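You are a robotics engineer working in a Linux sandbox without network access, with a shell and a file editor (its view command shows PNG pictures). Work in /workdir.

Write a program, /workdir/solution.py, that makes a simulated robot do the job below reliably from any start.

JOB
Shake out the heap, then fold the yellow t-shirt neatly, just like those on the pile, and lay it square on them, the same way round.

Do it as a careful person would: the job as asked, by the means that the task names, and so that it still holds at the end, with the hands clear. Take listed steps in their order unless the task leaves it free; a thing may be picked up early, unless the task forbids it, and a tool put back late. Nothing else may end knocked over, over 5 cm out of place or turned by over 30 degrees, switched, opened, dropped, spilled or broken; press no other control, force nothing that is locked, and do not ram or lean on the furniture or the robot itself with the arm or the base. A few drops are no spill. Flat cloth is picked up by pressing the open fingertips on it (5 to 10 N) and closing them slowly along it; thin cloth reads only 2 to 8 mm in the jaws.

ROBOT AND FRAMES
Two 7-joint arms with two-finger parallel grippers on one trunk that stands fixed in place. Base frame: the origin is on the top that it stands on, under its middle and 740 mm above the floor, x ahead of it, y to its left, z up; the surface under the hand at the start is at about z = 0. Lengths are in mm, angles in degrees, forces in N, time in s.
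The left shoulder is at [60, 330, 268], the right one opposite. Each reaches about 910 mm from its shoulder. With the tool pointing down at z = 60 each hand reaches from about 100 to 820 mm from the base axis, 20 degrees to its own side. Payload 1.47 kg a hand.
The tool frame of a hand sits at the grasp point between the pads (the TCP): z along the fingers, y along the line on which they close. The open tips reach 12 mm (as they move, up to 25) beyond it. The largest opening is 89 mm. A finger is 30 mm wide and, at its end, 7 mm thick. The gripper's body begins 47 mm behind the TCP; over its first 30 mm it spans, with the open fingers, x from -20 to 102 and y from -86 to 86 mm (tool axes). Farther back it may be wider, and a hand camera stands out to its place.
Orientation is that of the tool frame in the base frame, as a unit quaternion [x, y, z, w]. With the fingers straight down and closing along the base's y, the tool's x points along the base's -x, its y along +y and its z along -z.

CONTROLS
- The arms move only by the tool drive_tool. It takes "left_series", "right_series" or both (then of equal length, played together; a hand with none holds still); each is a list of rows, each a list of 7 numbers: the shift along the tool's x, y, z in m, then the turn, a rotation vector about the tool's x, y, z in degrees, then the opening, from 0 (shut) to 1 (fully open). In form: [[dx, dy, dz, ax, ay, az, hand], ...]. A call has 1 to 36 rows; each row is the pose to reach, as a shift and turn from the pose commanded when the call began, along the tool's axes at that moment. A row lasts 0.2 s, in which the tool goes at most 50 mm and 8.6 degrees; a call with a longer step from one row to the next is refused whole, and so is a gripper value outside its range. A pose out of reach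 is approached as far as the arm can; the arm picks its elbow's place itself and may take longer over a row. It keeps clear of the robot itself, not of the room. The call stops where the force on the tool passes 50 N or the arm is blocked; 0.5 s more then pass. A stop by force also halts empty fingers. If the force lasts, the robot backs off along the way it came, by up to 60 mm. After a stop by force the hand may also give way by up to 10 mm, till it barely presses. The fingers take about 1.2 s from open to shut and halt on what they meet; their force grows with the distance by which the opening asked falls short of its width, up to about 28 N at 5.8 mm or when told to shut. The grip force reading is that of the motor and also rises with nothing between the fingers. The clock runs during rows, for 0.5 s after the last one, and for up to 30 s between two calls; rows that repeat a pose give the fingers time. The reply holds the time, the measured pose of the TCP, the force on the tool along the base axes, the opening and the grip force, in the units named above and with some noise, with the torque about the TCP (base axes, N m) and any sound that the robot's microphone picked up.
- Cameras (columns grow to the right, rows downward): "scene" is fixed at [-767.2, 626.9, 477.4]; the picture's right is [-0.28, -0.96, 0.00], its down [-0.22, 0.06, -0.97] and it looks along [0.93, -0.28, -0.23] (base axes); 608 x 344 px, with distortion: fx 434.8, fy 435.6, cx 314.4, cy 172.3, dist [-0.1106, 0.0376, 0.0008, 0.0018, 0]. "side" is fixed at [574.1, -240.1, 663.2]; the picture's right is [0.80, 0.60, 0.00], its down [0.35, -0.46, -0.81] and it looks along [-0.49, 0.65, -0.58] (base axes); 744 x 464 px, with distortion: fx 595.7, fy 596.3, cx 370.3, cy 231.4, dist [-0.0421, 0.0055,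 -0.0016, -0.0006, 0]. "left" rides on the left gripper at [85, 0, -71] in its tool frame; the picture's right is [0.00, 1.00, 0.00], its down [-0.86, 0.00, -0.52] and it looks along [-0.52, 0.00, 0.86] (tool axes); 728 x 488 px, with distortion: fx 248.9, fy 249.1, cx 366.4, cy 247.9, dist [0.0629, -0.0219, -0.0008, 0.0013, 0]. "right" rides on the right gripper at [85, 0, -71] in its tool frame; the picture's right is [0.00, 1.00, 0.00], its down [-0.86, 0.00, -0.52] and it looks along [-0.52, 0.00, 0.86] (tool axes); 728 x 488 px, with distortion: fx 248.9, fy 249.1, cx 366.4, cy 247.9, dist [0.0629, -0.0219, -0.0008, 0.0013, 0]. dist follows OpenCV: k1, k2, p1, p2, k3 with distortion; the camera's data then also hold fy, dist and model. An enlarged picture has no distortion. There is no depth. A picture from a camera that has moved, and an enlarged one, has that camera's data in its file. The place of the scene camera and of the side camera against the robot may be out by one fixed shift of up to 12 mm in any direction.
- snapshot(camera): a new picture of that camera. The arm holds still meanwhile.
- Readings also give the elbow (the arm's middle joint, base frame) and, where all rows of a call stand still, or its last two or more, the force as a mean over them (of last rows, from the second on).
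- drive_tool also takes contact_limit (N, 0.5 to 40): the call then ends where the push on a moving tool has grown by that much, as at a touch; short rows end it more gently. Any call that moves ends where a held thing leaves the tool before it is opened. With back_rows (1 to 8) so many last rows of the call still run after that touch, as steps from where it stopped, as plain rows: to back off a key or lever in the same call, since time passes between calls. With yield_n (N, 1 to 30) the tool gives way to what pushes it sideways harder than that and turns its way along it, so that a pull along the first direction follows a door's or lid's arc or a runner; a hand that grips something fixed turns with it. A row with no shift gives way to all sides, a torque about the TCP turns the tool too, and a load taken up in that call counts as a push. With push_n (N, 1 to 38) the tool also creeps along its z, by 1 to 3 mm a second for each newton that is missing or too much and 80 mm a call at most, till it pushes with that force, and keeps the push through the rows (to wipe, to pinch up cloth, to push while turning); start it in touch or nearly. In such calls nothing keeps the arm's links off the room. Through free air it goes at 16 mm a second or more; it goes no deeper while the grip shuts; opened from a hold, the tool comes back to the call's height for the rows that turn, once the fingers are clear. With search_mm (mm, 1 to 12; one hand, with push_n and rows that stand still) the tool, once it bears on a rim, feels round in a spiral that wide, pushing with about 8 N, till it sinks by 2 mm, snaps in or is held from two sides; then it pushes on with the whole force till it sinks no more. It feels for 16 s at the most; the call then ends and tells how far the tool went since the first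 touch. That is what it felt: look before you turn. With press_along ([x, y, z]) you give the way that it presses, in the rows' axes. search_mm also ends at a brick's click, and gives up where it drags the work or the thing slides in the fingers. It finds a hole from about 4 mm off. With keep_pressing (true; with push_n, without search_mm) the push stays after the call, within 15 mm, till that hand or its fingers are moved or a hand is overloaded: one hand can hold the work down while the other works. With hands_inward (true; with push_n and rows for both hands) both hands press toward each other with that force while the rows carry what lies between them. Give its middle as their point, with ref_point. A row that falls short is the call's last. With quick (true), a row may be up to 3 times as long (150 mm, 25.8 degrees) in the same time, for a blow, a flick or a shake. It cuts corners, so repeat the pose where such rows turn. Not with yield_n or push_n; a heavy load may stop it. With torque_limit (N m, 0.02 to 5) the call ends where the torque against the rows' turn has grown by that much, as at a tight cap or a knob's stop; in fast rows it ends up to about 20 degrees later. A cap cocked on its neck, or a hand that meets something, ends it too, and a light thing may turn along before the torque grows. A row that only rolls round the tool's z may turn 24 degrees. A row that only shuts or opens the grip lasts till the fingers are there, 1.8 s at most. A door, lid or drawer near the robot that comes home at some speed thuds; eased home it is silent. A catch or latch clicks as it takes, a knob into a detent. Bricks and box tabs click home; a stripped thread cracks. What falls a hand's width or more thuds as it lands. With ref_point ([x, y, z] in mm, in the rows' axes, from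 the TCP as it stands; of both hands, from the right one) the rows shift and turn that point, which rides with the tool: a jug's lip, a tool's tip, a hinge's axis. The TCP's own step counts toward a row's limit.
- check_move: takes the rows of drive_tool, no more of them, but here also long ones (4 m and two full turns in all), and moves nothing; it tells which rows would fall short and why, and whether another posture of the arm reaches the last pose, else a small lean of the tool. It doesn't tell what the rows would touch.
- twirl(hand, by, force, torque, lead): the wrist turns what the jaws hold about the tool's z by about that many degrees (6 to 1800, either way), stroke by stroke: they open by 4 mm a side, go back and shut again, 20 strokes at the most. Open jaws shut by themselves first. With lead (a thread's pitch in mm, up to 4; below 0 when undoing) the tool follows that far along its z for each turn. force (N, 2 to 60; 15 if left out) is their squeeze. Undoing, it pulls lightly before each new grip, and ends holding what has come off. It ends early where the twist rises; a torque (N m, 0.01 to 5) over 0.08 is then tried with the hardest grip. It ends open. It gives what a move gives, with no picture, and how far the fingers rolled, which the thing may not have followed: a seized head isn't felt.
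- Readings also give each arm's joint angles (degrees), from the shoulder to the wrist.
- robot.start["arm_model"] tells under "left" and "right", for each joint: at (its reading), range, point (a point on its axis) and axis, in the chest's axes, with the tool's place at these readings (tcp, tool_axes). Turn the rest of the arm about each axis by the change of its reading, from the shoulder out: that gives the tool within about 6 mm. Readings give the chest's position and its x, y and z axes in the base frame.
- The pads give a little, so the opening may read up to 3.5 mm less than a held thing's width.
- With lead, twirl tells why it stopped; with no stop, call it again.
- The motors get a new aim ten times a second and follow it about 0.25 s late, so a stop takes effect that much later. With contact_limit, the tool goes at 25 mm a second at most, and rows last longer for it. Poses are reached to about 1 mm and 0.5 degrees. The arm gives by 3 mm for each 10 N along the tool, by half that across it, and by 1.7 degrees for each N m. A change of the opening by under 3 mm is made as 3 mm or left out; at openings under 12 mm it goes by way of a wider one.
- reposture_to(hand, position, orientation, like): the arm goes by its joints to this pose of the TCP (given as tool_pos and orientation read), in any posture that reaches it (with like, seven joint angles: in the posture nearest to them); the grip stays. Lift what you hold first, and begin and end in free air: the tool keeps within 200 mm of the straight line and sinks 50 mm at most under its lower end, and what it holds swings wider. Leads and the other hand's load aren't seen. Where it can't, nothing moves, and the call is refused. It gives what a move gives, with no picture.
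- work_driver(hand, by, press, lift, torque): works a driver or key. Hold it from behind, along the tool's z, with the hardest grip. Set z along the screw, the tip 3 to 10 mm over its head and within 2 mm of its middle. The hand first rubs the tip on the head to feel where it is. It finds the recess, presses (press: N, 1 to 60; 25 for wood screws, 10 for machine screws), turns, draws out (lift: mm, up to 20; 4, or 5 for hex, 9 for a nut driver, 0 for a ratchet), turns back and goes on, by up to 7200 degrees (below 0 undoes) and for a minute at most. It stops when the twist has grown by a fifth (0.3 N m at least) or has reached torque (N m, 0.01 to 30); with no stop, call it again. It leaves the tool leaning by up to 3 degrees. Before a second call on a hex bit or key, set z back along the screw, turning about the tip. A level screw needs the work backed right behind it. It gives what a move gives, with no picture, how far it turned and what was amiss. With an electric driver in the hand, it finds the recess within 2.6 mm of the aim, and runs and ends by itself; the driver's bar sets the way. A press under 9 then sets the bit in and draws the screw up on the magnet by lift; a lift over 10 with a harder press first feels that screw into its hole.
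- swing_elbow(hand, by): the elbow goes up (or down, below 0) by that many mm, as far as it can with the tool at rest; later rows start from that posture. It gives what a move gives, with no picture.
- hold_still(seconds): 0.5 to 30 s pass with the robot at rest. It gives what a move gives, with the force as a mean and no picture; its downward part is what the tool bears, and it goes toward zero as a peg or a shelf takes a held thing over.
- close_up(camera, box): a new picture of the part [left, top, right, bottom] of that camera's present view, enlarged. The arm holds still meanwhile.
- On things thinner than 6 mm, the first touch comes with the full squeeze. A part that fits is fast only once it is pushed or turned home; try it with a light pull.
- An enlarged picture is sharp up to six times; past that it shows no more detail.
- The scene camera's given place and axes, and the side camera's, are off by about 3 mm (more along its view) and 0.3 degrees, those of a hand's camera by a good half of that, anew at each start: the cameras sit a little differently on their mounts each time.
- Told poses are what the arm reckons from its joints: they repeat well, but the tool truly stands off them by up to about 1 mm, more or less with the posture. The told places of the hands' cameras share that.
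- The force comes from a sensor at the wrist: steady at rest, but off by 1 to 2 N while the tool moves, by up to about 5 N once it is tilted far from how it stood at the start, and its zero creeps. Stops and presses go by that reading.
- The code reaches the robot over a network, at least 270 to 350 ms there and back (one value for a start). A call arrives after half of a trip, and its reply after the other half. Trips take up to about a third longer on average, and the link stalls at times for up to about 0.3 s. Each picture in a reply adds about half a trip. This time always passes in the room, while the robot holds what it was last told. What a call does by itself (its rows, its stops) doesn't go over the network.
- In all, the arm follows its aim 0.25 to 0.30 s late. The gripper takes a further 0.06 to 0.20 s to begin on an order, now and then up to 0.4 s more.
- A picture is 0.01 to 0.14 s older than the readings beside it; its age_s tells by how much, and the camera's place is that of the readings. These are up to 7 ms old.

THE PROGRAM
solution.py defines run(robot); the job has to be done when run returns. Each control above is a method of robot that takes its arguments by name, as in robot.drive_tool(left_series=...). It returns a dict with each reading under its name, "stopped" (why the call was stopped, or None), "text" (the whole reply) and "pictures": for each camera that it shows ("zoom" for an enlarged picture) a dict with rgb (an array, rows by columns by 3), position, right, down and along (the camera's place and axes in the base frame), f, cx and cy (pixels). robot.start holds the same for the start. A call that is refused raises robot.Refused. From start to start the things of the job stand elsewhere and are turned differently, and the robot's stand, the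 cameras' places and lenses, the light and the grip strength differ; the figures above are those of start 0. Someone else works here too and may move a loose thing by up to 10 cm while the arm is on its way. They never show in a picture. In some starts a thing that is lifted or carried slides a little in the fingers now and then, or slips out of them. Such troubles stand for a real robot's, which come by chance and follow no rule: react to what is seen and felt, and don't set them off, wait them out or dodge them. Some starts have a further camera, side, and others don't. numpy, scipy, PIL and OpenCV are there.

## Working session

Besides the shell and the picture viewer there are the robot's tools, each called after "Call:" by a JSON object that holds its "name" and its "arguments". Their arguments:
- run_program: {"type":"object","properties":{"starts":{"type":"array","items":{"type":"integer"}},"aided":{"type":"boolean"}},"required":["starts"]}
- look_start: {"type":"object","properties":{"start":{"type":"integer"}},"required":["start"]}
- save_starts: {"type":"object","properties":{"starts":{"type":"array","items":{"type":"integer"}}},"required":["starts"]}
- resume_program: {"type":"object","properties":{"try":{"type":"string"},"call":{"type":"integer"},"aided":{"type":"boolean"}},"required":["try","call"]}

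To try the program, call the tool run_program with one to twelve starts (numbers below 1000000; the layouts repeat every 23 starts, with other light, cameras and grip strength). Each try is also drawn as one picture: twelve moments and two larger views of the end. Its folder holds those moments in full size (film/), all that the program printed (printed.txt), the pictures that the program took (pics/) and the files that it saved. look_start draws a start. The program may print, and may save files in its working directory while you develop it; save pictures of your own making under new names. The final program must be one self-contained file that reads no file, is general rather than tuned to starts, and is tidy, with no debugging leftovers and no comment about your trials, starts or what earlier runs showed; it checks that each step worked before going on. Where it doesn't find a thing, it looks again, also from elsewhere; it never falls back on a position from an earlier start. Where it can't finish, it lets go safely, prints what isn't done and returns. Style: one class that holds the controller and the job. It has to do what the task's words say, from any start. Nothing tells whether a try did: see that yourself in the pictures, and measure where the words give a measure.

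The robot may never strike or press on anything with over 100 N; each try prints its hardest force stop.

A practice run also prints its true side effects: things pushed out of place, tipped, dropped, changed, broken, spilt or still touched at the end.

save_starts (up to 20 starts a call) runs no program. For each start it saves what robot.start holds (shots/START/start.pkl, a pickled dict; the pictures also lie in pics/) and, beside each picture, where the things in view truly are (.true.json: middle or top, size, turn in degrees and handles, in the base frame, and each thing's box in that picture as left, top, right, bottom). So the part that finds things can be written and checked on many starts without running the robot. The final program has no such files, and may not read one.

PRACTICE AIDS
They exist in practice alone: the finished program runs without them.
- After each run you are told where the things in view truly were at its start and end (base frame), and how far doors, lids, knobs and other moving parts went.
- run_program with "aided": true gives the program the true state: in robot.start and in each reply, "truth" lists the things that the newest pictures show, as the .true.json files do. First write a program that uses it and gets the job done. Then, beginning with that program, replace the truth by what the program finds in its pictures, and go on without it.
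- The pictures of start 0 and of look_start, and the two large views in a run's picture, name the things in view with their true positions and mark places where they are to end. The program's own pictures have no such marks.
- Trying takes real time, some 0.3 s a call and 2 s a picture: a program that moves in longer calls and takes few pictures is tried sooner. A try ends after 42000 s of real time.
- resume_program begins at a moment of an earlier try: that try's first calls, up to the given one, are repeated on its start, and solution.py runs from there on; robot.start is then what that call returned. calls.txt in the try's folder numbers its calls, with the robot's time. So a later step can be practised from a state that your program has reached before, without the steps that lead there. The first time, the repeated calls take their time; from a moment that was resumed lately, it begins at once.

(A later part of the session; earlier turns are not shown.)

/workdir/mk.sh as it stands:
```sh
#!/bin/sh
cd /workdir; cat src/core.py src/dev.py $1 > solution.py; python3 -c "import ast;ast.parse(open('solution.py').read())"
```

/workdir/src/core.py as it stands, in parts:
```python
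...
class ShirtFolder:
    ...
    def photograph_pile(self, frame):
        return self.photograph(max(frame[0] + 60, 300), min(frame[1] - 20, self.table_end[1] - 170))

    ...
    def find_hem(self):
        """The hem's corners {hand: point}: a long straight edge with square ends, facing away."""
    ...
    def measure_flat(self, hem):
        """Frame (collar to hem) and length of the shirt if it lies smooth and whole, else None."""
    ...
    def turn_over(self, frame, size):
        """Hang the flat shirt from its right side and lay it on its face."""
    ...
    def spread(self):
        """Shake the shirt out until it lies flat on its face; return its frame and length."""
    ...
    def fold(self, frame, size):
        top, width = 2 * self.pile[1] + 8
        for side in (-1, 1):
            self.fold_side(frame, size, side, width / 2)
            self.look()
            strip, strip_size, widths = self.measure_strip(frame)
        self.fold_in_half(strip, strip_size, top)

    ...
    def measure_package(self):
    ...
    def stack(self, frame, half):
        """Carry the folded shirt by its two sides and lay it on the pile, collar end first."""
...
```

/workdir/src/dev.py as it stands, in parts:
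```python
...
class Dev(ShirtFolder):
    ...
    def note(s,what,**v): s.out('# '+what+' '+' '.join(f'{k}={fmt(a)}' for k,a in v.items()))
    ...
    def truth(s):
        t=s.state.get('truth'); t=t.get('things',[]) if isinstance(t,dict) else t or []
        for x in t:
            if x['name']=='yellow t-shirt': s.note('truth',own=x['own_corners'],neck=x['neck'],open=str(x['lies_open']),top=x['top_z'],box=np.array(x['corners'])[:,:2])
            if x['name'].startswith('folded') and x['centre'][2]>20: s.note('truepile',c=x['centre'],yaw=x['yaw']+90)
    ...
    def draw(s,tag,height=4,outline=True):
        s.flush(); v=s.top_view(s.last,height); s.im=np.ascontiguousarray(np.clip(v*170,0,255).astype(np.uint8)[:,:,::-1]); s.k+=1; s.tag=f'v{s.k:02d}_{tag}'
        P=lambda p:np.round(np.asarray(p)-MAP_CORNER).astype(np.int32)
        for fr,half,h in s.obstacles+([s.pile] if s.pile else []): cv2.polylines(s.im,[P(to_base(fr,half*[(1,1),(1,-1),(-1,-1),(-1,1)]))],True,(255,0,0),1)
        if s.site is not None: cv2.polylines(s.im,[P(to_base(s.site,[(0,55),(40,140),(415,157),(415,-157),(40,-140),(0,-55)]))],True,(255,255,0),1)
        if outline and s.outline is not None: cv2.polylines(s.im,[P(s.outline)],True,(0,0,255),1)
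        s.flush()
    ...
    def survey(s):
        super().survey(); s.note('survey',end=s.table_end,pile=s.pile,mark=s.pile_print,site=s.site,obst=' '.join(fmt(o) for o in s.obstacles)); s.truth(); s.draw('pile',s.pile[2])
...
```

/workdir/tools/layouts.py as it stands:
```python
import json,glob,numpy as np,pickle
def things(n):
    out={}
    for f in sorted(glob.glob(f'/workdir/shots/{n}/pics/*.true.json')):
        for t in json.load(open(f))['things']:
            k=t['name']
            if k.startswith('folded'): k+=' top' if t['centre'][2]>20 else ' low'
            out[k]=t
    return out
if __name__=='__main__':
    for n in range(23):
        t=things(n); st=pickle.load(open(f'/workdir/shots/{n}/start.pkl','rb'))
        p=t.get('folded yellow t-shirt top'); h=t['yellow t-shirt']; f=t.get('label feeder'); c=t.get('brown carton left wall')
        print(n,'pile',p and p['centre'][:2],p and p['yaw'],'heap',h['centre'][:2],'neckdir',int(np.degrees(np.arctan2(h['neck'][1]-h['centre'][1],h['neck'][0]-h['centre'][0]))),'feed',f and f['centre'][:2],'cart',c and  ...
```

```bash
cd /workdir; sed -n 420,919p src/core.py
```

```text
        mask = np.zeros(MAP_SIZE[::-1], np.uint8)
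        for outline in outlines:
            cv2.fillPoly(mask, [np.round(outline - MAP_CORNER).astype(np.int32)], 1)
        return mask > 0

    @staticmethod
    def pixels(mask):
        return np.argwhere(mask)[:, ::-1] + MAP_CORNER

    def cloth_mask(self, view):
        red, green, blue = np.moveaxis(view, -1, 0)
        yellow = (blue < 0.52 * green) & (red < 1.75 * green) & (green > 0.08)
        return self.paint(*self.blobs(yellow, 300))

    def find_prints(self, view):
        """Frames of the house prints in a view, each heading from walls to roof."""
        red, green, _ = np.moveaxis(view, -1, 0)
        cloth = self.cloth_mask(view)
        roofs, walls = ([self.pixels(self.paint(cv2.convexHull(blob)[:, 0])).mean(axis=0)
                         for blob in self.blobs(cloth & ink, 700)]
                        for ink in (red < 0.95 * green, red > 1.65 * green))
        return [np.append((roof + wall) / 2, bearing(roof - wall))
                for roof in roofs for wall in walls if length(roof - wall) < 60]

    def print_near(self, picture, height, point, radius):
        near = [mark for mark in self.find_prints(self.top_view(picture, height))
                if length(mark[:2] - point[:2]) < radius]
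        return min(near, key=lambda mark: length(mark[:2] - point[:2]), default=None)

    @staticmethod
    def edge(points, stations, side):
        """The second coordinate of an outline's edge on one side, at values of the first."""
        return side * np.array([(side * points[np.abs(points[:, 0] - station) < 1.5, 1])
                                .max(initial=-1e3) for station in stations])

    @staticmethod
    def rectangle(outline, way):
        """Frame and half sizes of the tightest rectangle, heading as near as it can that way."""
        angle = cv2.minAreaRect(outline.astype(np.float32))[2]
        frame = np.array([0, 0, way + (angle - way + 45) % 90 - 45])
        points = to_frame(frame, outline)
        low, high = points.min(axis=0), points.max(axis=0)
        return np.append(to_base(frame, (low + high) / 2), frame[2]), (high - low) / 2

    def find_table_end(self, view):
        """The far and the left edge of the table, from the dark gap before each wall."""
        grey = np.where(self.cloth_mask(view), 0, view.mean(axis=2))
        x0, y0 = -MAP_CORNER
        bands = grey[y0 + 150:y0 + 480].T, grey[:, x0 + 350:x0 + 650]
        ends = []
        for band, offset, nearest in zip(bands, (x0, y0), (600, 480)):
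            profile = np.array([np.median(line[line > 0.1]) if (line > 0.1).mean() > 0.2 else 9
                                for line in band[offset + nearest:]])
            depth = np.where(profile < 9, 1 - profile / grey_closing(profile, 41), 0)
            if depth.max() < 0.08:
                raise self.Setback("the table's edges were not found")
            ends.append(nearest + np.flatnonzero(depth > 0.8 * depth.max()).mean())
        return np.array(ends)

    def find_obstacles(self, view):
        """Boxes round the dark things, taken as tall, and the coloured ones, taken as flat."""
        red, green, blue = np.moveaxis(view, -1, 0)
        x, y = self.table_end - 15
        table = self.paint(np.array([(230, -400), (x, -400), (x, y), (230, y)]))
        table &= (green > 0) & ~self.cloth_mask(view)
        dark = self.blobs(table & (view.mean(axis=2) < 0.57), 2500, neck=7)
        shadow = (4, 11)
        tall = [(frame, half - shadow, 78) for frame, half in (self.rectangle(b, 0) for b in dark)]
        labels = [(frame - (28, 0, 0), np.maximum(half - (0, 22), 1), height)
                  for frame, half, height in tall]
        flat = [(*self.rectangle(blob, 0), 8)
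                for blob in self.blobs(table & (blue < 0.7 * red), 8000, neck=21)]
        return tall + labels + flat

    def find_pile(self):
        """Look from place to place for the neat rectangle of cloth with a print on it."""
        far, left = self.table_end
        for x, y in ((380, left - 330), (480, left - 250), (380, left - 550), (480, left - 450)):
            picture = self.photograph(x, y)
            view = self.top_view(picture, 40)
            for blob in self.blobs(self.cloth_mask(view), 20000, neck=41):
                for mark in self.find_prints(view):
                    frame, half = self.rectangle(blob, mark[2])
                    neat = cv2.contourArea(blob) > 0.82 * 4 * half.prod() and half.max() < 160
                    if neat and length(to_frame(frame, mark[:2])) < 60:
                        return frame
        raise self.Setback("the pile was not found")

    def photograph_pile(self, frame):
        return self.photograph(max(frame[0] + 60, 300), min(frame[1] - 20, self.table_end[1] - 170))

    def measure_pile(self):
        """Height from the parallax of the print between two views, outline from above."""
        frame = self.find_pile()
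        pictures = self.photograph(max(frame[0] + 60, 340), frame[1] - 250), self.photograph_pile(frame)
        marks = [self.print_near(picture, 40, frame, 130) for picture in pictures]
        if any(mark is None for mark in marks):
            raise self.Setback("the print on the pile was not found")
        slopes = [(mark[:2] - picture["position"][:2]) / (40 - picture["position"][2])
                  for mark, picture in zip(marks, pictures)]
        closing, miss = slopes[0] - slopes[1], marks[1][:2] - marks[0][:2]
        height = 40 + closing @ miss / (closing @ closing)
        mark = self.print_near(pictures[1], height, frame, 130)
        if mark is None or not 5 < height < 150 or length(miss - (height - 40) * closing) > 6:
            raise self.Setback("the two views of the pile disagree")
        blob = min(self.blobs(self.cloth_mask(self.top_view(pictures[1], height)), 20000, neck=15),
                   key=lambda blob: length(blob.mean(axis=0) - mark[:2]))
        frame, half = self.rectangle(blob, mark[2])
        if half.max() > 160:
            raise self.Setback("the pile's outline is not clear")
        self.pile, self.pile_print = (frame, half, height), mark

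    def follow_pile(self, picture, least):
        """Move the pile's box with its print if that has moved by more than the least."""
        frame, half, height = self.pile
        mark = self.print_near(picture, height, self.pile_print, 125)
        if mark is None or length(mark[:2] - self.pile_print[:2]) < least:
            return
        centre = to_base(mark, to_frame(self.pile_print, frame[:2]))
        frame = np.append(centre, frame[2] + wrap(mark[2] - self.pile_print[2]))
        self.pile, self.pile_print = (frame, half, height), mark
        self.site = self.choose_site()

    def choose_site(self):
        """The frame, from collar to hem, in which the spread shirt has the most room."""
        half = HEM_WIDTH / 2
        body = [(u, side * (half - (SHIRT_LENGTH - u) / 20))
                for u in np.linspace(40, SHIRT_LENGTH, 14) for side in np.linspace(-1, 1, 7)]
        sleeves = [(u, side * 195) for u in (70, 110, 150) for side in (-1, 1)]
        marks = body + sleeves + [(-15, 134), (75, 150)]
        origins = np.array(list(itertools.product(range(180, 271, 10), range(-50, 351, 5))))
        best = -np.inf, None
        for angle in range(-10, 36, 2):
            points = origins[:, None] + to_base(np.array([0, 0, angle]), marks)
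            cloth, hanger, sleeve = points[:, :-2], points[:, -2], points[:, -1]
            low = np.concatenate([cloth, np.zeros_like(cloth[..., :1])], axis=-1)
            gaps = np.min([box_gap((frame, half, 1e3), low) + 20 * (height < 20)
                           for frame, half, height in self.obstacles + [self.pile]], axis=0)
            gaps = np.minimum(gaps, (self.table_end - (35, 60) - cloth).min(axis=-1))
            gap = gaps.min(axis=1)
            score = np.minimum(gap, 10) + np.minimum(gap, 30) / 4 - abs(angle - 9) / 2
            score -= np.maximum(140 - length(hanger - SHOULDER[LEFT][:2]), 0) / 2
            score -= np.maximum(length(sleeve - SHOULDER[RIGHT][:2]) - 700, 0) / 8
            score -= np.abs(origins[:, 0] - 220) / 20
            if score.max() > best[0]:
                best = score.max(), np.append(origins[score.argmax()], angle)
        return best[1].astype(float)

    def survey(self):
        """Find the walls, what stands on the table, the pile and a site to work on."""
        self.park(RIGHT)
        tip, rotation = self.pose(LEFT)
        if tip[1] > 300 and rotation.apply([1, 0, 0])[0] < 0:
            self.glide([{LEFT: (np.array([400.0, 260, 370]), tool_rotation((0, 0), 135), FULL_OPENING)}])
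        for x, y in ((520, 250), (550, 320), (480, 180)):
            try:
                view = self.top_view(self.photograph(x, y, box=(40, 0, 690, 290)), 0)
                self.table_end = self.find_table_end(view)
                self.obstacles = self.find_obstacles(view)
                self.measure_pile()
                self.site = self.choose_site()
                return
            except self.Setback as setback:
                failure = setback
        raise failure

    def look(self, height=4.0):
        """Update the shirt's mask, outline and print from above the site."""
        x, y = to_base(self.site, (260, 0))
        for place in ((self.table_end[0] - 235, y), (x - 100, y), (x, y - 200)):
            picture = self.photograph(*place)
            self.follow_pile(picture, least=12)
            frame, half, top = self.pile
            corners = to_base(frame, (half + 6) * [(1, 1), (1, -1), (-1, -1), (-1, 1)])
            eye = np.array(picture["position"])
            hidden = np.concatenate([eye[:2] + (corners - eye[:2]) * (eye[2] - height) / (eye[2] - z)
                                     for z in (0, top)])
            view = self.top_view(picture, height)
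            cloth = self.cloth_mask(view) & ~self.paint(cv2.convexHull(hidden.astype(np.float32))[:, 0])
            for outline in self.blobs(cloth, 9000, neck=5)[:1]:
                self.outline, self.shirt = outline, self.paint(outline)
                red, green, _ = np.moveaxis(view, -1, 0)
                self.shirt_print = (self.shirt & (red < 0.95 * green)).sum() > 300
                return picture
        raise self.Setback("the shirt was not found")

    def covered(self, points):
        """The share of these points that lie on the shirt."""
        column, row = np.clip(np.round(points - MAP_CORNER), 0, np.subtract(MAP_SIZE, 1)).astype(int).T
        return self.shirt[row, column].mean()

    def inside(self, tip, depth=42):
        """A point to pinch a little inside a tip of the outline."""
        points = self.pixels(self.shirt)
        return np.append(points[length(points - tip) < depth].mean(axis=0), 0)

    def find_hem(self):
        """The hem's corners {hand: point}: a long straight edge with square ends, facing away."""
        hull = cv2.convexHull(self.outline.astype(np.float32))
        corners = cv2.approxPolyDP(hull, 4, True)[:, 0].astype(float)
        best = 0.8, None
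        for left, right in itertools.permutations(corners, 2):
            half = length(left - right) / 2
            frame = np.append((left + right) / 2, bearing(left - right) - 90)
            if not 0.76 < 2 * half / HEM_WIDTH < 1.08 or abs(wrap(frame[2] - self.site[2])) > 40:
                continue
            across = np.linspace(10 - half, half - 10, 25)
            body, front, beside = (
                self.covered(to_base(frame, list(itertools.product(us, vs))))
                for us, vs in ((range(-110, -9, 10), across), ((14, 25, 40), across),
                               (range(-110, 1, 10), (-half - 28, -half - 16, half + 16, half + 28))))
            score = body - front - beside + half / 2000
            if score > best[0] + 0.08 * (best[1] is None):
                best = score, {LEFT: left, RIGHT: right}
        return best[1]

    def measure_flat(self, hem):
        """Frame (collar to hem) and length of the shirt if it lies smooth and whole, else None."""
        frame = np.append((hem[LEFT] + hem[RIGHT]) / 2, bearing(hem[LEFT] - hem[RIGHT]) - 90)
        stations = np.arange(-190, -29, 10)
        left, right = (self.edge(to_frame(frame, self.outline), stations, side) for side in (1, -1))
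        slope, offset = np.polyfit(stations, (left + right) / 2, 1)
        crooked = max(np.abs(edge - np.polyval(np.polyfit(stations, edge, 1), stations)).max()
                      for edge in (left, right))
        frame = np.append(to_base(frame, (0, offset)), frame[2] + bearing((1, slope)))
        points = to_frame(frame, self.outline)
        size = -points[:, 0].min()
        shoulders = [self.edge(points[:, ::-1], side * np.arange(40, 116, 5), -1) for side in (1, -1)]
        skew = np.abs(shoulders[0] - shoulders[1]).mean()
        short = max(shoulders[0].max(), shoulders[1].max()) + size
        narrow = HEM_WIDTH - (left - right)[-3:].mean()
        self.note("flat", size=size, crooked=crooked, skew=skew, short=short, narrow=narrow)
        if size < 0.95 * SHIRT_LENGTH or crooked > 9 or skew > 14 or short > 50 or narrow > 24:
            return None
        return np.append(to_base(frame, (-size, 0)), frame[2]), size

    def note(self, what, **values):
        pass

    # ---------------------------------------------------------------- shaking out

    def any_grip(self, hand, point):
        return self.choose_grip(hand, point, (0, 30, -30, 60, -60, 90, -90))

    def ends(self):
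        """The two points of the outline that lie farthest apart, the far one first."""
        hull = cv2.convexHull(self.outline.astype(np.float32))[:, 0].astype(float)
        pair = max(itertools.combinations(hull, 2), key=lambda pair: length(pair[0] - pair[1]))
        return sorted(pair, key=lambda point: -to_frame(self.site, point)[0])

    def lifted(self, height):
        return {hand: (np.append(self.tip(hand)[:2], height),) for hand in sorted(self.held)}

    def shake_heap(self):
        """Lift the heap by its middle, shake it and draw it out, so that a tip ends up far."""
        depth = cv2.distanceTransform(self.shirt.astype(np.uint8), cv2.DIST_L2, 5)
        middle = self.pixels(depth == depth.max())[0]
        self.pinch({LEFT: self.any_grip(LEFT, np.append(middle, 12.0))}, opening=50)
        self.move(self.lifted(300), {LEFT: (spot(self.site, 370, 25, 530), (0, 0), 0)})
        self.shake()
        self.move({LEFT: (spot(self.site, 385, 25, 400),)}, {LEFT: (spot(self.site, 10, -60, 30),)})
        self.release()

    def shake_by_tip(self):
        """Hang the shirt from its far tip and draw it out, so that it lies along its diagonal."""
        self.pinch({LEFT: self.any_grip(LEFT, self.inside(self.ends()[0]))})
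        self.move({LEFT: (spot(self.site, 330, 20, 170), (0, 0), 0)},
                  {LEFT: (spot(self.site, 30, -70, 570),)})
        self.shake()
        self.move({LEFT: (spot(self.site, -10, -75, 490),)}, {LEFT: (spot(self.site, 425, 55, 20),)})
        self.release({LEFT: heading(self.site[2])})

    def shake_by_diagonal(self):
        """Hang the shirt from both ends and lay it sideways, so that the free sleeve sticks out."""
        far, near = (self.inside(end) for end in self.ends())
        span = min(length(far - near), 440)
        self.pinch({LEFT: self.any_grip(LEFT, far), RIGHT: self.any_grip(RIGHT, near)})

        def across(far_v, near_v, z):
            near_u = 415 - np.sqrt(span**2 - (far_v - near_v)**2)
            return {LEFT: (spot(self.site, 415, far_v, z), (0, 0), 0),
                    RIGHT: (spot(self.site, near_u, near_v, z), (0, 0), 0)}

        self.move(across(0, -110, 200), across(-90, -200, 390))
        self.shake()
        self.move(across(-100, -210, 310), across(100, 10, 30), pace=35)
        self.release()

    def shake_by_sleeves(self):
        """Hang the shirt from both sleeves and lay it with the hem far."""
        far, near = self.ends()
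        ridge = np.append(near, bearing(far - near))
        points = to_frame(ridge, self.outline)
        apex = points[:, 1].argmin()
        if points[apex, 0] < length(far - near) / 2:
            near = self.outline[apex]
        else:
            far = self.outline[apex]
        self.pinch({LEFT: self.any_grip(LEFT, self.inside(far)),
                    RIGHT: self.any_grip(RIGHT, self.inside(near))})
        span = min(length(self.tip(LEFT) - self.tip(RIGHT)), 370)

        def across(u, z, span):
            return {hand: (spot(self.site, u, SIDE[hand] * span / 2, z), (0, 0), self.site[2])
                    for hand in HANDS}

        self.move(self.lifted(260), across(290, 450, span))
        span = self.stretch(400)
        self.shake()
        self.move(across(355, 370, span), across(190, 165, span), across(100, 60, 240), pace=35)
        self.release()

    def shake_by_hem(self, hem):
        """Hang the shirt from the hem's corners and lay it flat on the site, collar first."""
        frame = np.append((hem[LEFT] + hem[RIGHT]) / 2, bearing(hem[LEFT] - hem[RIGHT]) - 90)
        span = length(hem[LEFT] - hem[RIGHT]) - 44
        self.pinch({hand: self.choose_grip(hand, spot(frame, -20, SIDE[hand] * span / 2, 0),
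                                           (frame[2] + 90,)) for hand in HANDS}, opening=36)

        def across(u, z, lean=0):
            return {hand: (spot(self.site, u, SIDE[hand] * span / 2, z),
                           lean * heading(self.site[2]), self.site[2] + 90) for hand in HANDS}

        self.move(across(300, 110), across(190, 280), across(70, 480, -10))
        if span < HEM_WIDTH - 56:
            span = self.stretch(HEM_WIDTH - 44)
        self.shake()
        self.move(across(-15, 425, -20), across(20, 370, -15), across(350, 62), pace=35)
        self.move(across(393, 10, 10), pace=20)
        self.release({hand: heading(self.site[2]) for hand in HANDS})

    def turn_over(self, frame, size):
        """Hang the flat shirt from its right side and lay it on its face."""
        points = to_frame(frame, self.outline)
        stations = {LEFT: size - 25, RIGHT: 65}
        self.pinch({hand: self.choose_grip(hand, spot(frame, u, -0.44 * HEM_WIDTH, 0), (frame[2],))
                    for hand, u in stations.items()}, opening=36)

        def along(v, z, near_v=None):
            sides = {LEFT: v, RIGHT: v if near_v is None else near_v}
            return {hand: (spot(self.site, u, sides[hand], z),) for hand, u in stations.items()}

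        self.move(along(-110, 90), along(-50, 230), along(-80, 440))
        self.shake()
        self.move(along(-175, 360), along(-160, 285), along(40, 95), along(125, 25, 90), pace=35)
        self.release()

    def spread(self):
        """Shake the shirt out until it lies flat on its face; return its frame and length."""
        chain = self.shake_heap, self.shake_by_tip, self.shake_by_diagonal, self.shake_by_sleeves
        step = hem_tries = 0
        for _ in range(24):
            self.look()
            hem = self.find_hem()
            flat = self.measure_flat(hem) if hem and hem_tries else None
            if hem and hem_tries and self.shirt_print and flat:
                self.turn_over(*flat)
                hem_tries = 0
            elif flat:
                return flat
            elif hem and hem_tries < 3:
                self.shake_by_hem(hem)
                hem_tries += 1
                step = 0
            else:
                chain[step % len(chain)]()
                step += 1
                hem_tries = 0
        raise self.Setback("the shirt would not lie flat")

    # ---------------------------------------------------------------- folding

    def fold_side(self, frame, size, side, half):
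        """Turn one side with its sleeve over, about the line that lies half a width out."""
        points = to_frame(frame, self.outline) * (1, side)
        stations = np.arange(70, 141, 5)
        sleeve = stations[(self.edge(points, stations, 1) - np.abs(stations - 90) / 4).argmax()]
        us = {LEFT: size - 24, RIGHT: sleeve}
        edges = {hand: self.edge(points, [u], 1)[0] for hand, u in us.items()}
        outward = side * heading(frame[2] + 90)
        self.pinch({hand: self.choose_grip(hand, spot(frame, u, side * (edges[hand] - 14), 0),
                                           frame[2] + np.array([0, 45, 90])) for hand, u in us.items()},
                   opening=36, slide={hand: -16 * outward for hand in HANDS})
        radii = {hand: side * to_frame(frame, self.tip(hand)[:2])[1] - half for hand in HANDS}

        def turned(angle):
            stop = {}
            for hand, u in us.items():
                v, z = radii[hand] * heading(angle) * (1, 0.9) + (half + angle / 26, 4 + angle / 20)
                stop[hand] = spot(frame, u, side * v, z), outward * angle / 5
            return stop

        self.move(*(turned(angle) for angle in range(30, 181, 30)), pace=20)
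        self.release({hand: -outward for hand in HANDS})

    def measure_strip(self, frame):
        """Frame (collar to hem), length and edges' offsets of the shirt with its sides turned in."""
        points = to_frame(frame, self.outline)
        low, high = points[:, 0].min(), points[:, 0].max()
        stations = np.linspace(low + 50, high - 20, 12)
        left, right = (self.edge(points, stations, side) for side in (1, -1))
        self.note("strip", low=low, high=high, left=left, right=right)
        slope, offset = np.polyfit(stations, (left + right) / 2, 1)
        origin = to_base(frame, (low, offset + slope * low))
        return np.append(origin, frame[2] + bearing((1, slope))), high - low, left - right

    def fold_in_half(self, frame, size, top):
        """Lift the collar end and lay it over the hem, so that the top layer is that long."""
        shoulders = dict(zip(HANDS, self.edge(to_frame(frame, self.outline)[:, ::-1], (70, -70), -1)))
        ahead = heading(frame[2])
        self.pinch({hand: self.choose_grip(hand, spot(frame, shoulders[hand] + 14, 70 * SIDE[hand], 0),
                                           frame[2] + SIDE[hand] * np.array([75, 60]),
                                           -7 * SIDE[hand] * heading(frame[2] + 90)) for hand in HANDS},
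                   opening=40, slide={hand: 18 * ahead for hand in HANDS})
        held = {hand: shoulders[hand] + 32 for hand in HANDS}

        def across(u, z, lean, sign):
            return {hand: (spot(frame, u + sign * held[hand], 70 * SIDE[hand], z),
                           -lean * ahead - 7 * SIDE[hand] * heading(frame[2] + 90))
                    for hand in HANDS}

        self.move(across(0, 60, 5, 1), across(-15, 150, 10, 1), across(-25, 215, 10, 1), pace=30)
        hem = self.find_dragged_hem(frame)
        collar = hem + top - (size - top - 10)
        self.move(across(collar - 170, 195, 20, -1), across(collar - 110, 160, 27, -1),
                  across(collar - 50, 100, 33, -1), across(collar - 15, 50, 40, -1), pace=30)
        self.move(across(collar - 5, 24, 42, -1), pace=12)
        self.release({hand: ahead for hand in HANDS})

    def find_dragged_hem(self, frame):
        """How far along the frame the hem lies while the collar end is held up."""
        picture = self.call("close_up", camera=LEFT, box=[0, 0, 728, 488])["pictures"]["zoom"]
        cloth = self.cloth_mask(self.top_view(self.balance(picture), 6))
        points = to_frame(frame, self.pixels(cloth))
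        points = points[(np.abs(points[:, 1]) < 60) & (points[:, 0] < SHIRT_LENGTH)]
        hem = np.median(self.edge(points[:, ::-1], range(-50, 51, 10), 1))
        self.note("hem", u=hem)
        if not 150 < hem < 340:
            raise self.Setback("the hem was not seen")
        return hem

    def fold(self, frame, size):
        top, width = 2 * self.pile[1] + 8
        for side in (-1, 1):
            self.fold_side(frame, size, side, width / 2)
            self.look()
            strip, strip_size, widths = self.measure_strip(frame)
        self.fold_in_half(strip, strip_size, top)

    # ---------------------------------------------------------------- stacking

    def measure_package(self):
        picture = self.look(height=12)
        mark = self.print_near(picture, 20, self.outline.mean(axis=0), 80)
        if mark is None:
            raise self.Setback("the folded shirt does not show its print")
        frame, half = self.rectangle(self.outline, mark[2])
        self.note("package", frame=frame, size=2 * half, mark=mark)
        return frame, half, mark

    def stack(self, frame, half):
        """Carry the folded shirt by its two sides and lay it on the pile, collar end first."""
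        self.follow_pile(self.photograph_pile(self.pile[0]), least=4)
        pile, _, height = self.pile
        points = to_frame(frame, self.outline)
        edges = {hand: abs(self.edge(points, [0], SIDE[hand])[0]) for hand in HANDS}
        inward = {hand: -SIDE[hand] * heading(frame[2] + 90) for hand in HANDS}
        self.pinch({hand: self.choose_grip(hand, spot(frame, 0, SIDE[hand] * (edges[hand] - 4), 0),
                                           (frame[2],), 15 * inward[hand]) for hand in HANDS},
                   opening=48, slide={hand: 20 * inward[hand] for hand in HANDS})

        def over(place, u, z, pitch=0):
            return {hand: (spot(place, u, SIDE[hand] * (edges[hand] - 23), z),
                           -15 * SIDE[hand] * heading(place[2] + 90) - pitch * heading(place[2]),
                           place[2]) for hand in HANDS}

        self.move(over(frame, 0, 70), over(frame, 0, height + 115), pace=25)
        self.move(over(pile, 45, height + 115), pace=30)
        self.move(over(pile, 45, height + 75), over(pile, 12, height + 35), over(pile, 0, height + 18),
                  pace=15)
        self.release({hand: SIDE[hand] * heading(pile[2] + 90) for hand in HANDS}, opening=32)

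    # ---------------------------------------------------------------- the job

    def run(self):
        self.survey()
        for _ in range(4):
            try:
                self.fold(*self.spread())
                frame, half, mark = self.measure_package()
                self.stack(frame, half)
                self.photograph_pile(self.pile[0])
                return
            except self.Setback as setback:
                self.note("setback " + str(setback))
                self.set_down()


def run(robot):
    ShirtFolder(robot).run()
```

```bash
cd /workdir; cat src/dev.py; cat src/t0.py; cat tools/sheet.py; cat tools/off.py; cat tools/fake.py; ls exp; ls runs/010_start7 runs/026_start2
```

```text
# ------------------------------------------------------------------ development wrapper
import time, os, traceback, pickle
def fmt(v):
    if isinstance(v,(tuple,list)) and any(isinstance(a,np.ndarray) for a in v): return '('+' '.join(fmt(a) for a in v)+')'
    if isinstance(v,dict): return '{'+' '.join(f'{k[0] if k in HANDS else k}:{fmt(a)}' for k,a in v.items())+'}'
    try:
        a=np.array(v,float); return str(np.round(a).astype(int).tolist()).replace(' ','') if a.ndim else f'{float(a):.1f}'
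    except Exception: return str(v)
class Dev(ShirtFolder):
    def __init__(s,robot):
        s.t0=time.time(); s.n=0; s.k=0; s.f=open('log.txt','w'); s.im=None; super().__init__(robot)
    def out(s,t): s.f.write(f"[{s.n} {s.state['time_s']:.0f}s r{time.time()-s.t0:.0f}] {t}\n"); s.f.flush()
    def note(s,what,**v): s.out('# '+what+' '+' '.join(f'{k}={fmt(a)}' for k,a in v.items()))
    def call(s,control,**a):
        s.n+=1
        try: r=super().call(control,**a)
        except s.Setback as e: s.show(control+' !! '+str(e)); raise
        if control not in('close_up','snapshot'):
            extra=' '.join(k for k in a if k in('quick','push_n','contact_limit'))
            txt=' | '.join(l[:160] for l in r['text'].split('\n') if 'reach' in l[:150] or 'sound' in l[:30] or 'heard' in l[:60])
            s.show(control[:5]+' '+extra+' '+(r.get('stopped') or '')[:90]+txt)
        return r
    def show(s,t):
        st=s.state
        s.out('  '+' '.join(f"{h[0]}{fmt(s.tip(h))}t{np.degrees(np.arccos(min(1,-s.pose(h)[1].apply([0,0,1])[2]))):.0f} F{length(st[h+'_contact_force']):.0f} w{s.width(h)}" for h in HANDS)+' '+' '.join(fmt(st[h+'_joint angles']) for h in HANDS)+' '+t)
    def truth(s):
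        t=s.state.get('truth'); t=t.get('things',[]) if isinstance(t,dict) else t or []
        for x in t:
            if x['name']=='yellow t-shirt': s.note('truth',own=x['own_corners'],neck=x['neck'],open=str(x['lies_open']),top=x['top_z'],box=np.array(x['corners'])[:,:2])
            if x['name'].startswith('folded') and x['centre'][2]>20: s.note('truepile',c=x['centre'],yaw=x['yaw']+90)
    def photograph(s,*a,**k):
        p=super().photograph(*a,**k); s.last=p; return p
    def draw(s,tag,height=4,outline=True):
        s.flush(); v=s.top_view(s.last,height); s.im=np.ascontiguousarray(np.clip(v*170,0,255).astype(np.uint8)[:,:,::-1]); s.k+=1; s.tag=f'v{s.k:02d}_{tag}'
        P=lambda p:np.round(np.asarray(p)-MAP_CORNER).astype(np.int32)
        for fr,half,h in s.obstacles+([s.pile] if s.pile else []): cv2.polylines(s.im,[P(to_base(fr,half*[(1,1),(1,-1),(-1,-1),(-1,1)]))],True,(255,0,0),1)
        if s.site is not None: cv2.polylines(s.im,[P(to_base(s.site,[(0,55),(40,140),(415,157),(415,-157),(40,-140),(0,-55)]))],True,(255,255,0),1)
        if outline and s.outline is not None: cv2.polylines(s.im,[P(s.outline)],True,(0,0,255),1)
        s.flush()
    def flush(s):
        if s.im is None: return
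        y=int(s.table_end[1]) if np.isfinite(s.table_end[1]) else 730
        im=np.ascontiguousarray(s.im[max(y-780+400,0):y+410,70:730].transpose(1,0,2)[::-1,::-1]); cv2.imwrite(s.tag+'.jpg',im,[1,92])
    def look(s,*a,**k):
        p=super().look(*a,**k); s.draw('look',*a,**k); s.note('look '+s.tag,area=s.shirt.sum()/1000,print=s.shirt_print); s.truth()
        pickle.dump({k:v for k,v in p.items() if k!='balanced'}|{'pile':s.pile,'site':s.site,'obst':s.obstacles,'end':s.table_end,'pp':s.pile_print},open(s.tag+'.pkl','wb')); return p
    def pinch(s,grips,*a,**k):
        s.note('pinch',g=grips)
        if s.im is not None:
            for h,g in grips.items():
                c=g[0][:2]-MAP_CORNER; d=heading(g[2]+90)*k.get('opening',40)/2
                cv2.line(s.im,tuple(np.round(c-d).astype(int).tolist()),tuple(np.round(c+d).astype(int).tolist()),(0,200,0) if h==LEFT else (255,0,255),3)
            s.flush()
        return super().pinch(grips,*a,**k)
    def survey(s):
        super().survey(); s.note('survey',end=s.table_end,pile=s.pile,mark=s.pile_print,site=s.site,obst=' '.join(fmt(o) for o in s.obstacles)); s.truth(); s.draw('pile',s.pile[2])
def _wrap(name):
    def f(s,*a,**k):
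        s.note('>> '+name); return getattr(ShirtFolder,name)(s,*a,**k)
    setattr(Dev,name,f)
for _n in dir(ShirtFolder):
    if _n.startswith(('shake_','turn_','fold_','set_','stack','carry','mend')): _wrap(_n)
def variant(tag):
    for k in range(50):
        try: os.mkdir(f'/workdir/exp/claims/{tag}_{k}'); return k
        except FileExistsError: pass
def script(d): d.run()
def run(robot):
    d=Dev(robot)
    try: script(d)
    except Exception: d.out(traceback.format_exc()); print(traceback.format_exc()[-300:])
    d.out('end')
def script(d):
    d.survey(); d.look()
import sys,glob,cv2,numpy as np,os
# sheet.py out cols width files...
out,cols,w=sys.argv[1],int(sys.argv[2]),int(sys.argv[3]); h=int(w*0.67)
ims=[]
for f in sys.argv[4:]:
    im=cv2.imread(f)
    if im is None: continue
    s=min(w/im.shape[1],h/im.shape[0]); im=cv2.resize(im,None,fx=s,fy=s,interpolation=cv2.INTER_AREA)
    c=np.zeros((h,w,3),np.uint8); c[:im.shape[0],:im.shape[1]]=im[:h,:w]
    p=f.split('/'); cv2.putText(c,(p[1][4:] if len(p)>2 else '')+' '+os.path.basename(f)[:-4],(4,14),0,0.45,(0,0,255),1); ims.append(c)
while len(ims)%cols: ims.append(np.zeros_like(ims[0]))
cv2.imwrite(out,np.vstack([np.hstack(ims[i:i+cols]) for i in range(0,len(ims),cols)]))
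import sys,json,pickle,glob,numpy as np,cv2
sys.path[:0]=['/workdir/src','/workdir/tools']
from core import *
import core
class Dummy:
    class Refused(Exception): pass
    def __init__(s,n=7): s.start=pickle.load(open(f'/workdir/shots/{n}/start.pkl','rb'))
def pic(path):
    c=json.load(open(path[:-4]+'.json')); c['rgb']=cv2.imread(path)[:,:,::-1].copy(); return ShirtFolder.balance(c)
def fmt(v): return str(np.round(np.array(v,float)).astype(int).tolist()).replace(' ','')
def fromlook(path,cls=ShirtFolder,height=4):
    p=pickle.load(open(path,'rb')); f=cls(Dummy()); f.pile,f.site,f.obstacles,f.table_end,f.pile_print=p['pile'],p['site'],p['obst'],p['end'],p['pp']
    f.photograph=lambda *a,**k: f.balance(p); f.note=lambda w,**v: print('  ',w,{k:fmt(a) for k,a in v.items()}); f.picture=f.look(height); return f
import sys,time; sys.path.insert(0,'/workdir/tools')
from off import *
from layouts import things
class Fake(Dummy):
    def __init__(s,n):
        super().__init__(n); s.st={k:v for k,v in s.start.items() if k!='pictures'}; s.time=0
    def reposture_to(s,hand,position,orientation,like):
        s.st=dict(s.st); s.st[hand+'_tool_pos']=position; s.st[hand+'_orientation']=orientation; s.st['stopped']=None; s.hook('repo',like); return s.st
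    def drive_tool(s,quick=False,**k):
        s.st=dict(s.st); s.st['stopped']=None
        st0=dict(s.st); n=len(k.get('left_series',k.get('right_series'))); assert n<=36
        for i in range(n):
            for h in HANDS:
                if h+'_series' not in k: continue
                row=np.array(k[h+'_series'][i]); prev=np.array(k[h+'_series'][i-1]) if i else np.zeros(7); m=3 if quick else 1
                assert length(row[:3]-prev[:3])<=0.05*m and np.degrees((Rotation.from_rotvec(prev[3:6],degrees=True).inv()*Rotation.from_rotvec(row[3:6],degrees=True)).magnitude())<=8.6*m
                r=Rotation.from_quat(st0[h+'_orientation'])
                s.st[h+'_tool_pos']=(st0[h+'_tool_pos']+r.apply(row[:3]*1000)).tolist(); s.st[h+'_orientation']=(r*Rotation.from_rotvec(row[3:6],degrees=True)).as_quat().tolist(); s.st[h+'_gripper_width']=max(4,row[6]*89)
            s.time+=0.2; s.hook('push' if 'push_n' in k else 'row',None)
        s.time+=0.9
        return s.st
FLAT=[(0,52),(14,0),(0,-52),(35,-135),(70,-185),(160,-178),(150,-146),(415,-157),(415,157),(150,146),(160,178),(70,185),(35,135)]
def dense(P):
    P=np.array(P,float); return np.concatenate([np.linspace(a,b,int(length(a-b))+2) for a,b in zip(P,np.roll(P,-1,0))])
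def setup(n):
    r=Fake(n); f=ShirtFolder(r); t=things(n); p=t['folded yellow t-shirt top']; fy=t['label feeder']['centre'][1]
    f.table_end=np.array([719,fy+645.]); f.pile=(np.array([*p['centre'][:2],p['yaw']+90]),np.array([108,90.]),36); f.pile_print=f.pile[0]
    f.obstacles=[(np.array([526,fy-20,0.]),np.array([60,80.]),78),(np.array([498,fy-20,0.]),np.array([60,58.]),78),(np.array([327,fy-260,0.]),np.array([97,170.]),8)]
    f.site=f.choose_site(); f.follow_pile=lambda *a,**k:None; f.find_dragged_hem=lambda fr:250
    def photo(x,y,box=None):
        f.park(RIGHT); f.travel({LEFT:f.goal(LEFT,(x-62,y,380),(12,0),0)})
    f.photograph=photo
    return r,f,t
def shape(f,P,frame=None):
    f.outline=np.round(to_base(f.site if frame is None else frame,dense(P))).astype(np.int32); f.shirt=f.paint(f.outline)
def trial(n,only=None,verbose=False):
    r,f,t=setup(n); rec=[]
    def hook(kind,like):
        f.state=r.st; S={h:f.spheres(h,*f.pose(h)) for h in HANDS}; row={'kind':kind}
        for h in HANDS:
            c,reach=S[h]; tip,rot=f.pose(h); z=rot.apply([0,0,1]); q=f.posture(h,tip,rot)
            own=(length(c[0,FINGERS:HAND_PARTS,None]-c[0,None,-4:])-RADII[-4:]-RADII[FINGERS:HAND_PARTS,None]).min()
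            row[h]=dict(tip=tip,lean=np.degrees(np.arccos(min(1,-z[2]))),to=bearing(z),side=np.degrees(np.arcsin(abs(rot.apply([0,1,0])[2]))),room=f.room_gaps(c).min(),own=own,reach=reach[0],j6=q[5],j7=abs(q[6]))
        row['apart']=(length(S[LEFT][0][0][:,None]-S[RIGHT][0][0])-RADII-RADII[:,None]).min(); rec.append(row)
    r.hook=hook; print(n,'site',fmt(f.site),'pile',fmt(f.pile[0]))
    hem=lambda u,w:{h:to_base(f.site,(u,SIDE[h]*w)) for h in HANDS}
    c=np.array([*t['yellow t-shirt']['centre'][:2],0]); strip=[(0,52),(14,0),(0,-52),(20,-93),(415,-93),(415,93),(20,93)]
    pk=np.append(to_base(f.site,(185,0)),f.site[2])
    acts=[('heap',[(90,90),(-90,90),(-90,-90),(90,-90)],c,f.shake_heap),('tip',[(0,-60),(200,-110),(390,25),(200,70)],None,f.shake_by_tip),('diag',[(-15,-75),(200,-110),(435,55),(200,100)],None,f.shake_by_diagonal),
     ('slv',[(-20,10),(110,-210),(435,100),(200,70)],None,f.shake_by_sleeves),('hem',FLAT,None,lambda:f.shake_by_hem(hem(365,157))),('turn',FLAT,None,lambda:f.turn_over(f.site,415)),
     ('right',FLAT,None,lambda:f.fold_side(f.site,415,-1,94)),('left',FLAT,None,lambda:f.fold_side(f.site,415,1,94)),('half',strip,None,lambda:f.fold_in_half(f.site,415,224)),
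     ('stack',[(112,94),(112,-94),(-112,-94),(-112,94)],pk,lambda:f.stack(pk,None))]
    for name,P,fr,act in acts:
        if only and name not in only: continue
        f.photograph(485,f.site[1]+40); rec.clear(); shape(f,P,fr); t0=time.time(); T=r.time; err=''
        try: act()
        except f.Setback as e: err='!!'+str(e); f.held.clear()
        if not rec: print(name,err); continue
        push=[x for x in rec if x['kind']=='push']
        print(f' {name:5} {r.time-T:2.0f}s cpu{time.time()-t0:.1f} apart{min(x["apart"] for x in rec):4.0f} '+' | '.join(f"room{min(x[h]['room'] for x in rec):4.0f} own{min(x[h]['own'] for x in rec):4.0f} reach{min(x[h]['reach'] for x in rec):4.0f}-{max(x[h]['reach'] for x in rec):3.0f} lean{max(x[h]['lean'] for x in rec):3.0f} j6{min(x[h]['j6'] for x in rec):4.0f} j7{max(x[h]['j7'] for x in rec):4.0f} p{push[0][h]['lean'] if push else -1:3.0f}/{push[0][h]['side'] if push else -1:2.0f}" for h in HANDS),err)
        if verbose:
            for x in rec: print('    ',x['kind'],round(x['apart']),*(f"{fmt(x[h]['tip'])} {x[h]['lean']:.0f}>{x[h]['to']:.0f} room{x[h]['room']:.0f} own{x[h]['own']:.0f} re{x[h]['reach']:.0f} j6 {x[h]['j6']:.0f}" for h in HANDS))
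if __name__=='__main__':
    ns=[int(a) for a in sys.argv[1].split(',')]
    for n in ns:
        if len(sys.argv)>2 and sys.argv[2]=='site': r,f,t=setup(n); print(n,fmt(f.site),fmt(f.pile[0]),end=' ; ')
        else: trial(n,sys.argv[2].split(',') if len(sys.argv)>2 and sys.argv[2]!='all' else None,len(sys.argv)>3)
base.py
base2.py
claims
e1.py
e10.py
e11.py
e12.py
e13.py
e14.py
e15.py
e16.py
e2.py
e3.py
e4.py
e5.py
e6.py
e7.py
e8.py
e9.py
runs/010_start7:
calls.txt
film
film.png
pics
printed.txt
solution.py

runs/026_start2:
calls.txt
film
film.png
log.txt
pics
printed.txt
solution.py
v01_pile.jpg
v02_look.jpg
v02_look.pkl
```

```bash
cd /workdir; cat > src/t1.py <<'E'
def script(d):
    if d.state['time_s']>5:
        d.survey(); d.look(); hem=d.find_hem(); d.note('hem',hem=hem); flat=d.measure_flat(hem); d.note('flat',f=flat)
        d.turn_over(*flat)
        fl=d.spread(); d.fold(*fl); fr,half,mark=d.measure_package(); d.stack(fr,half); d.photograph_pile(d.pile[0]); d.draw('end',50,False); d.truth()
    else:
        d.survey(); k=0
        look=d.look
        def counted(*a,**kw):
            nonlocal k; k+=1
            if k>12: raise RuntimeError('enough')
            return look(*a,**kw)
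        d.look=counted
        fl=d.spread(); d.fold(*fl); fr,half,mark=d.measure_package(); d.stack(fr,half); d.photograph_pile(d.pile[0]); d.draw('end',50,False); d.truth()
E
./mk.sh src/t1.py
```

```text
(no output)
```

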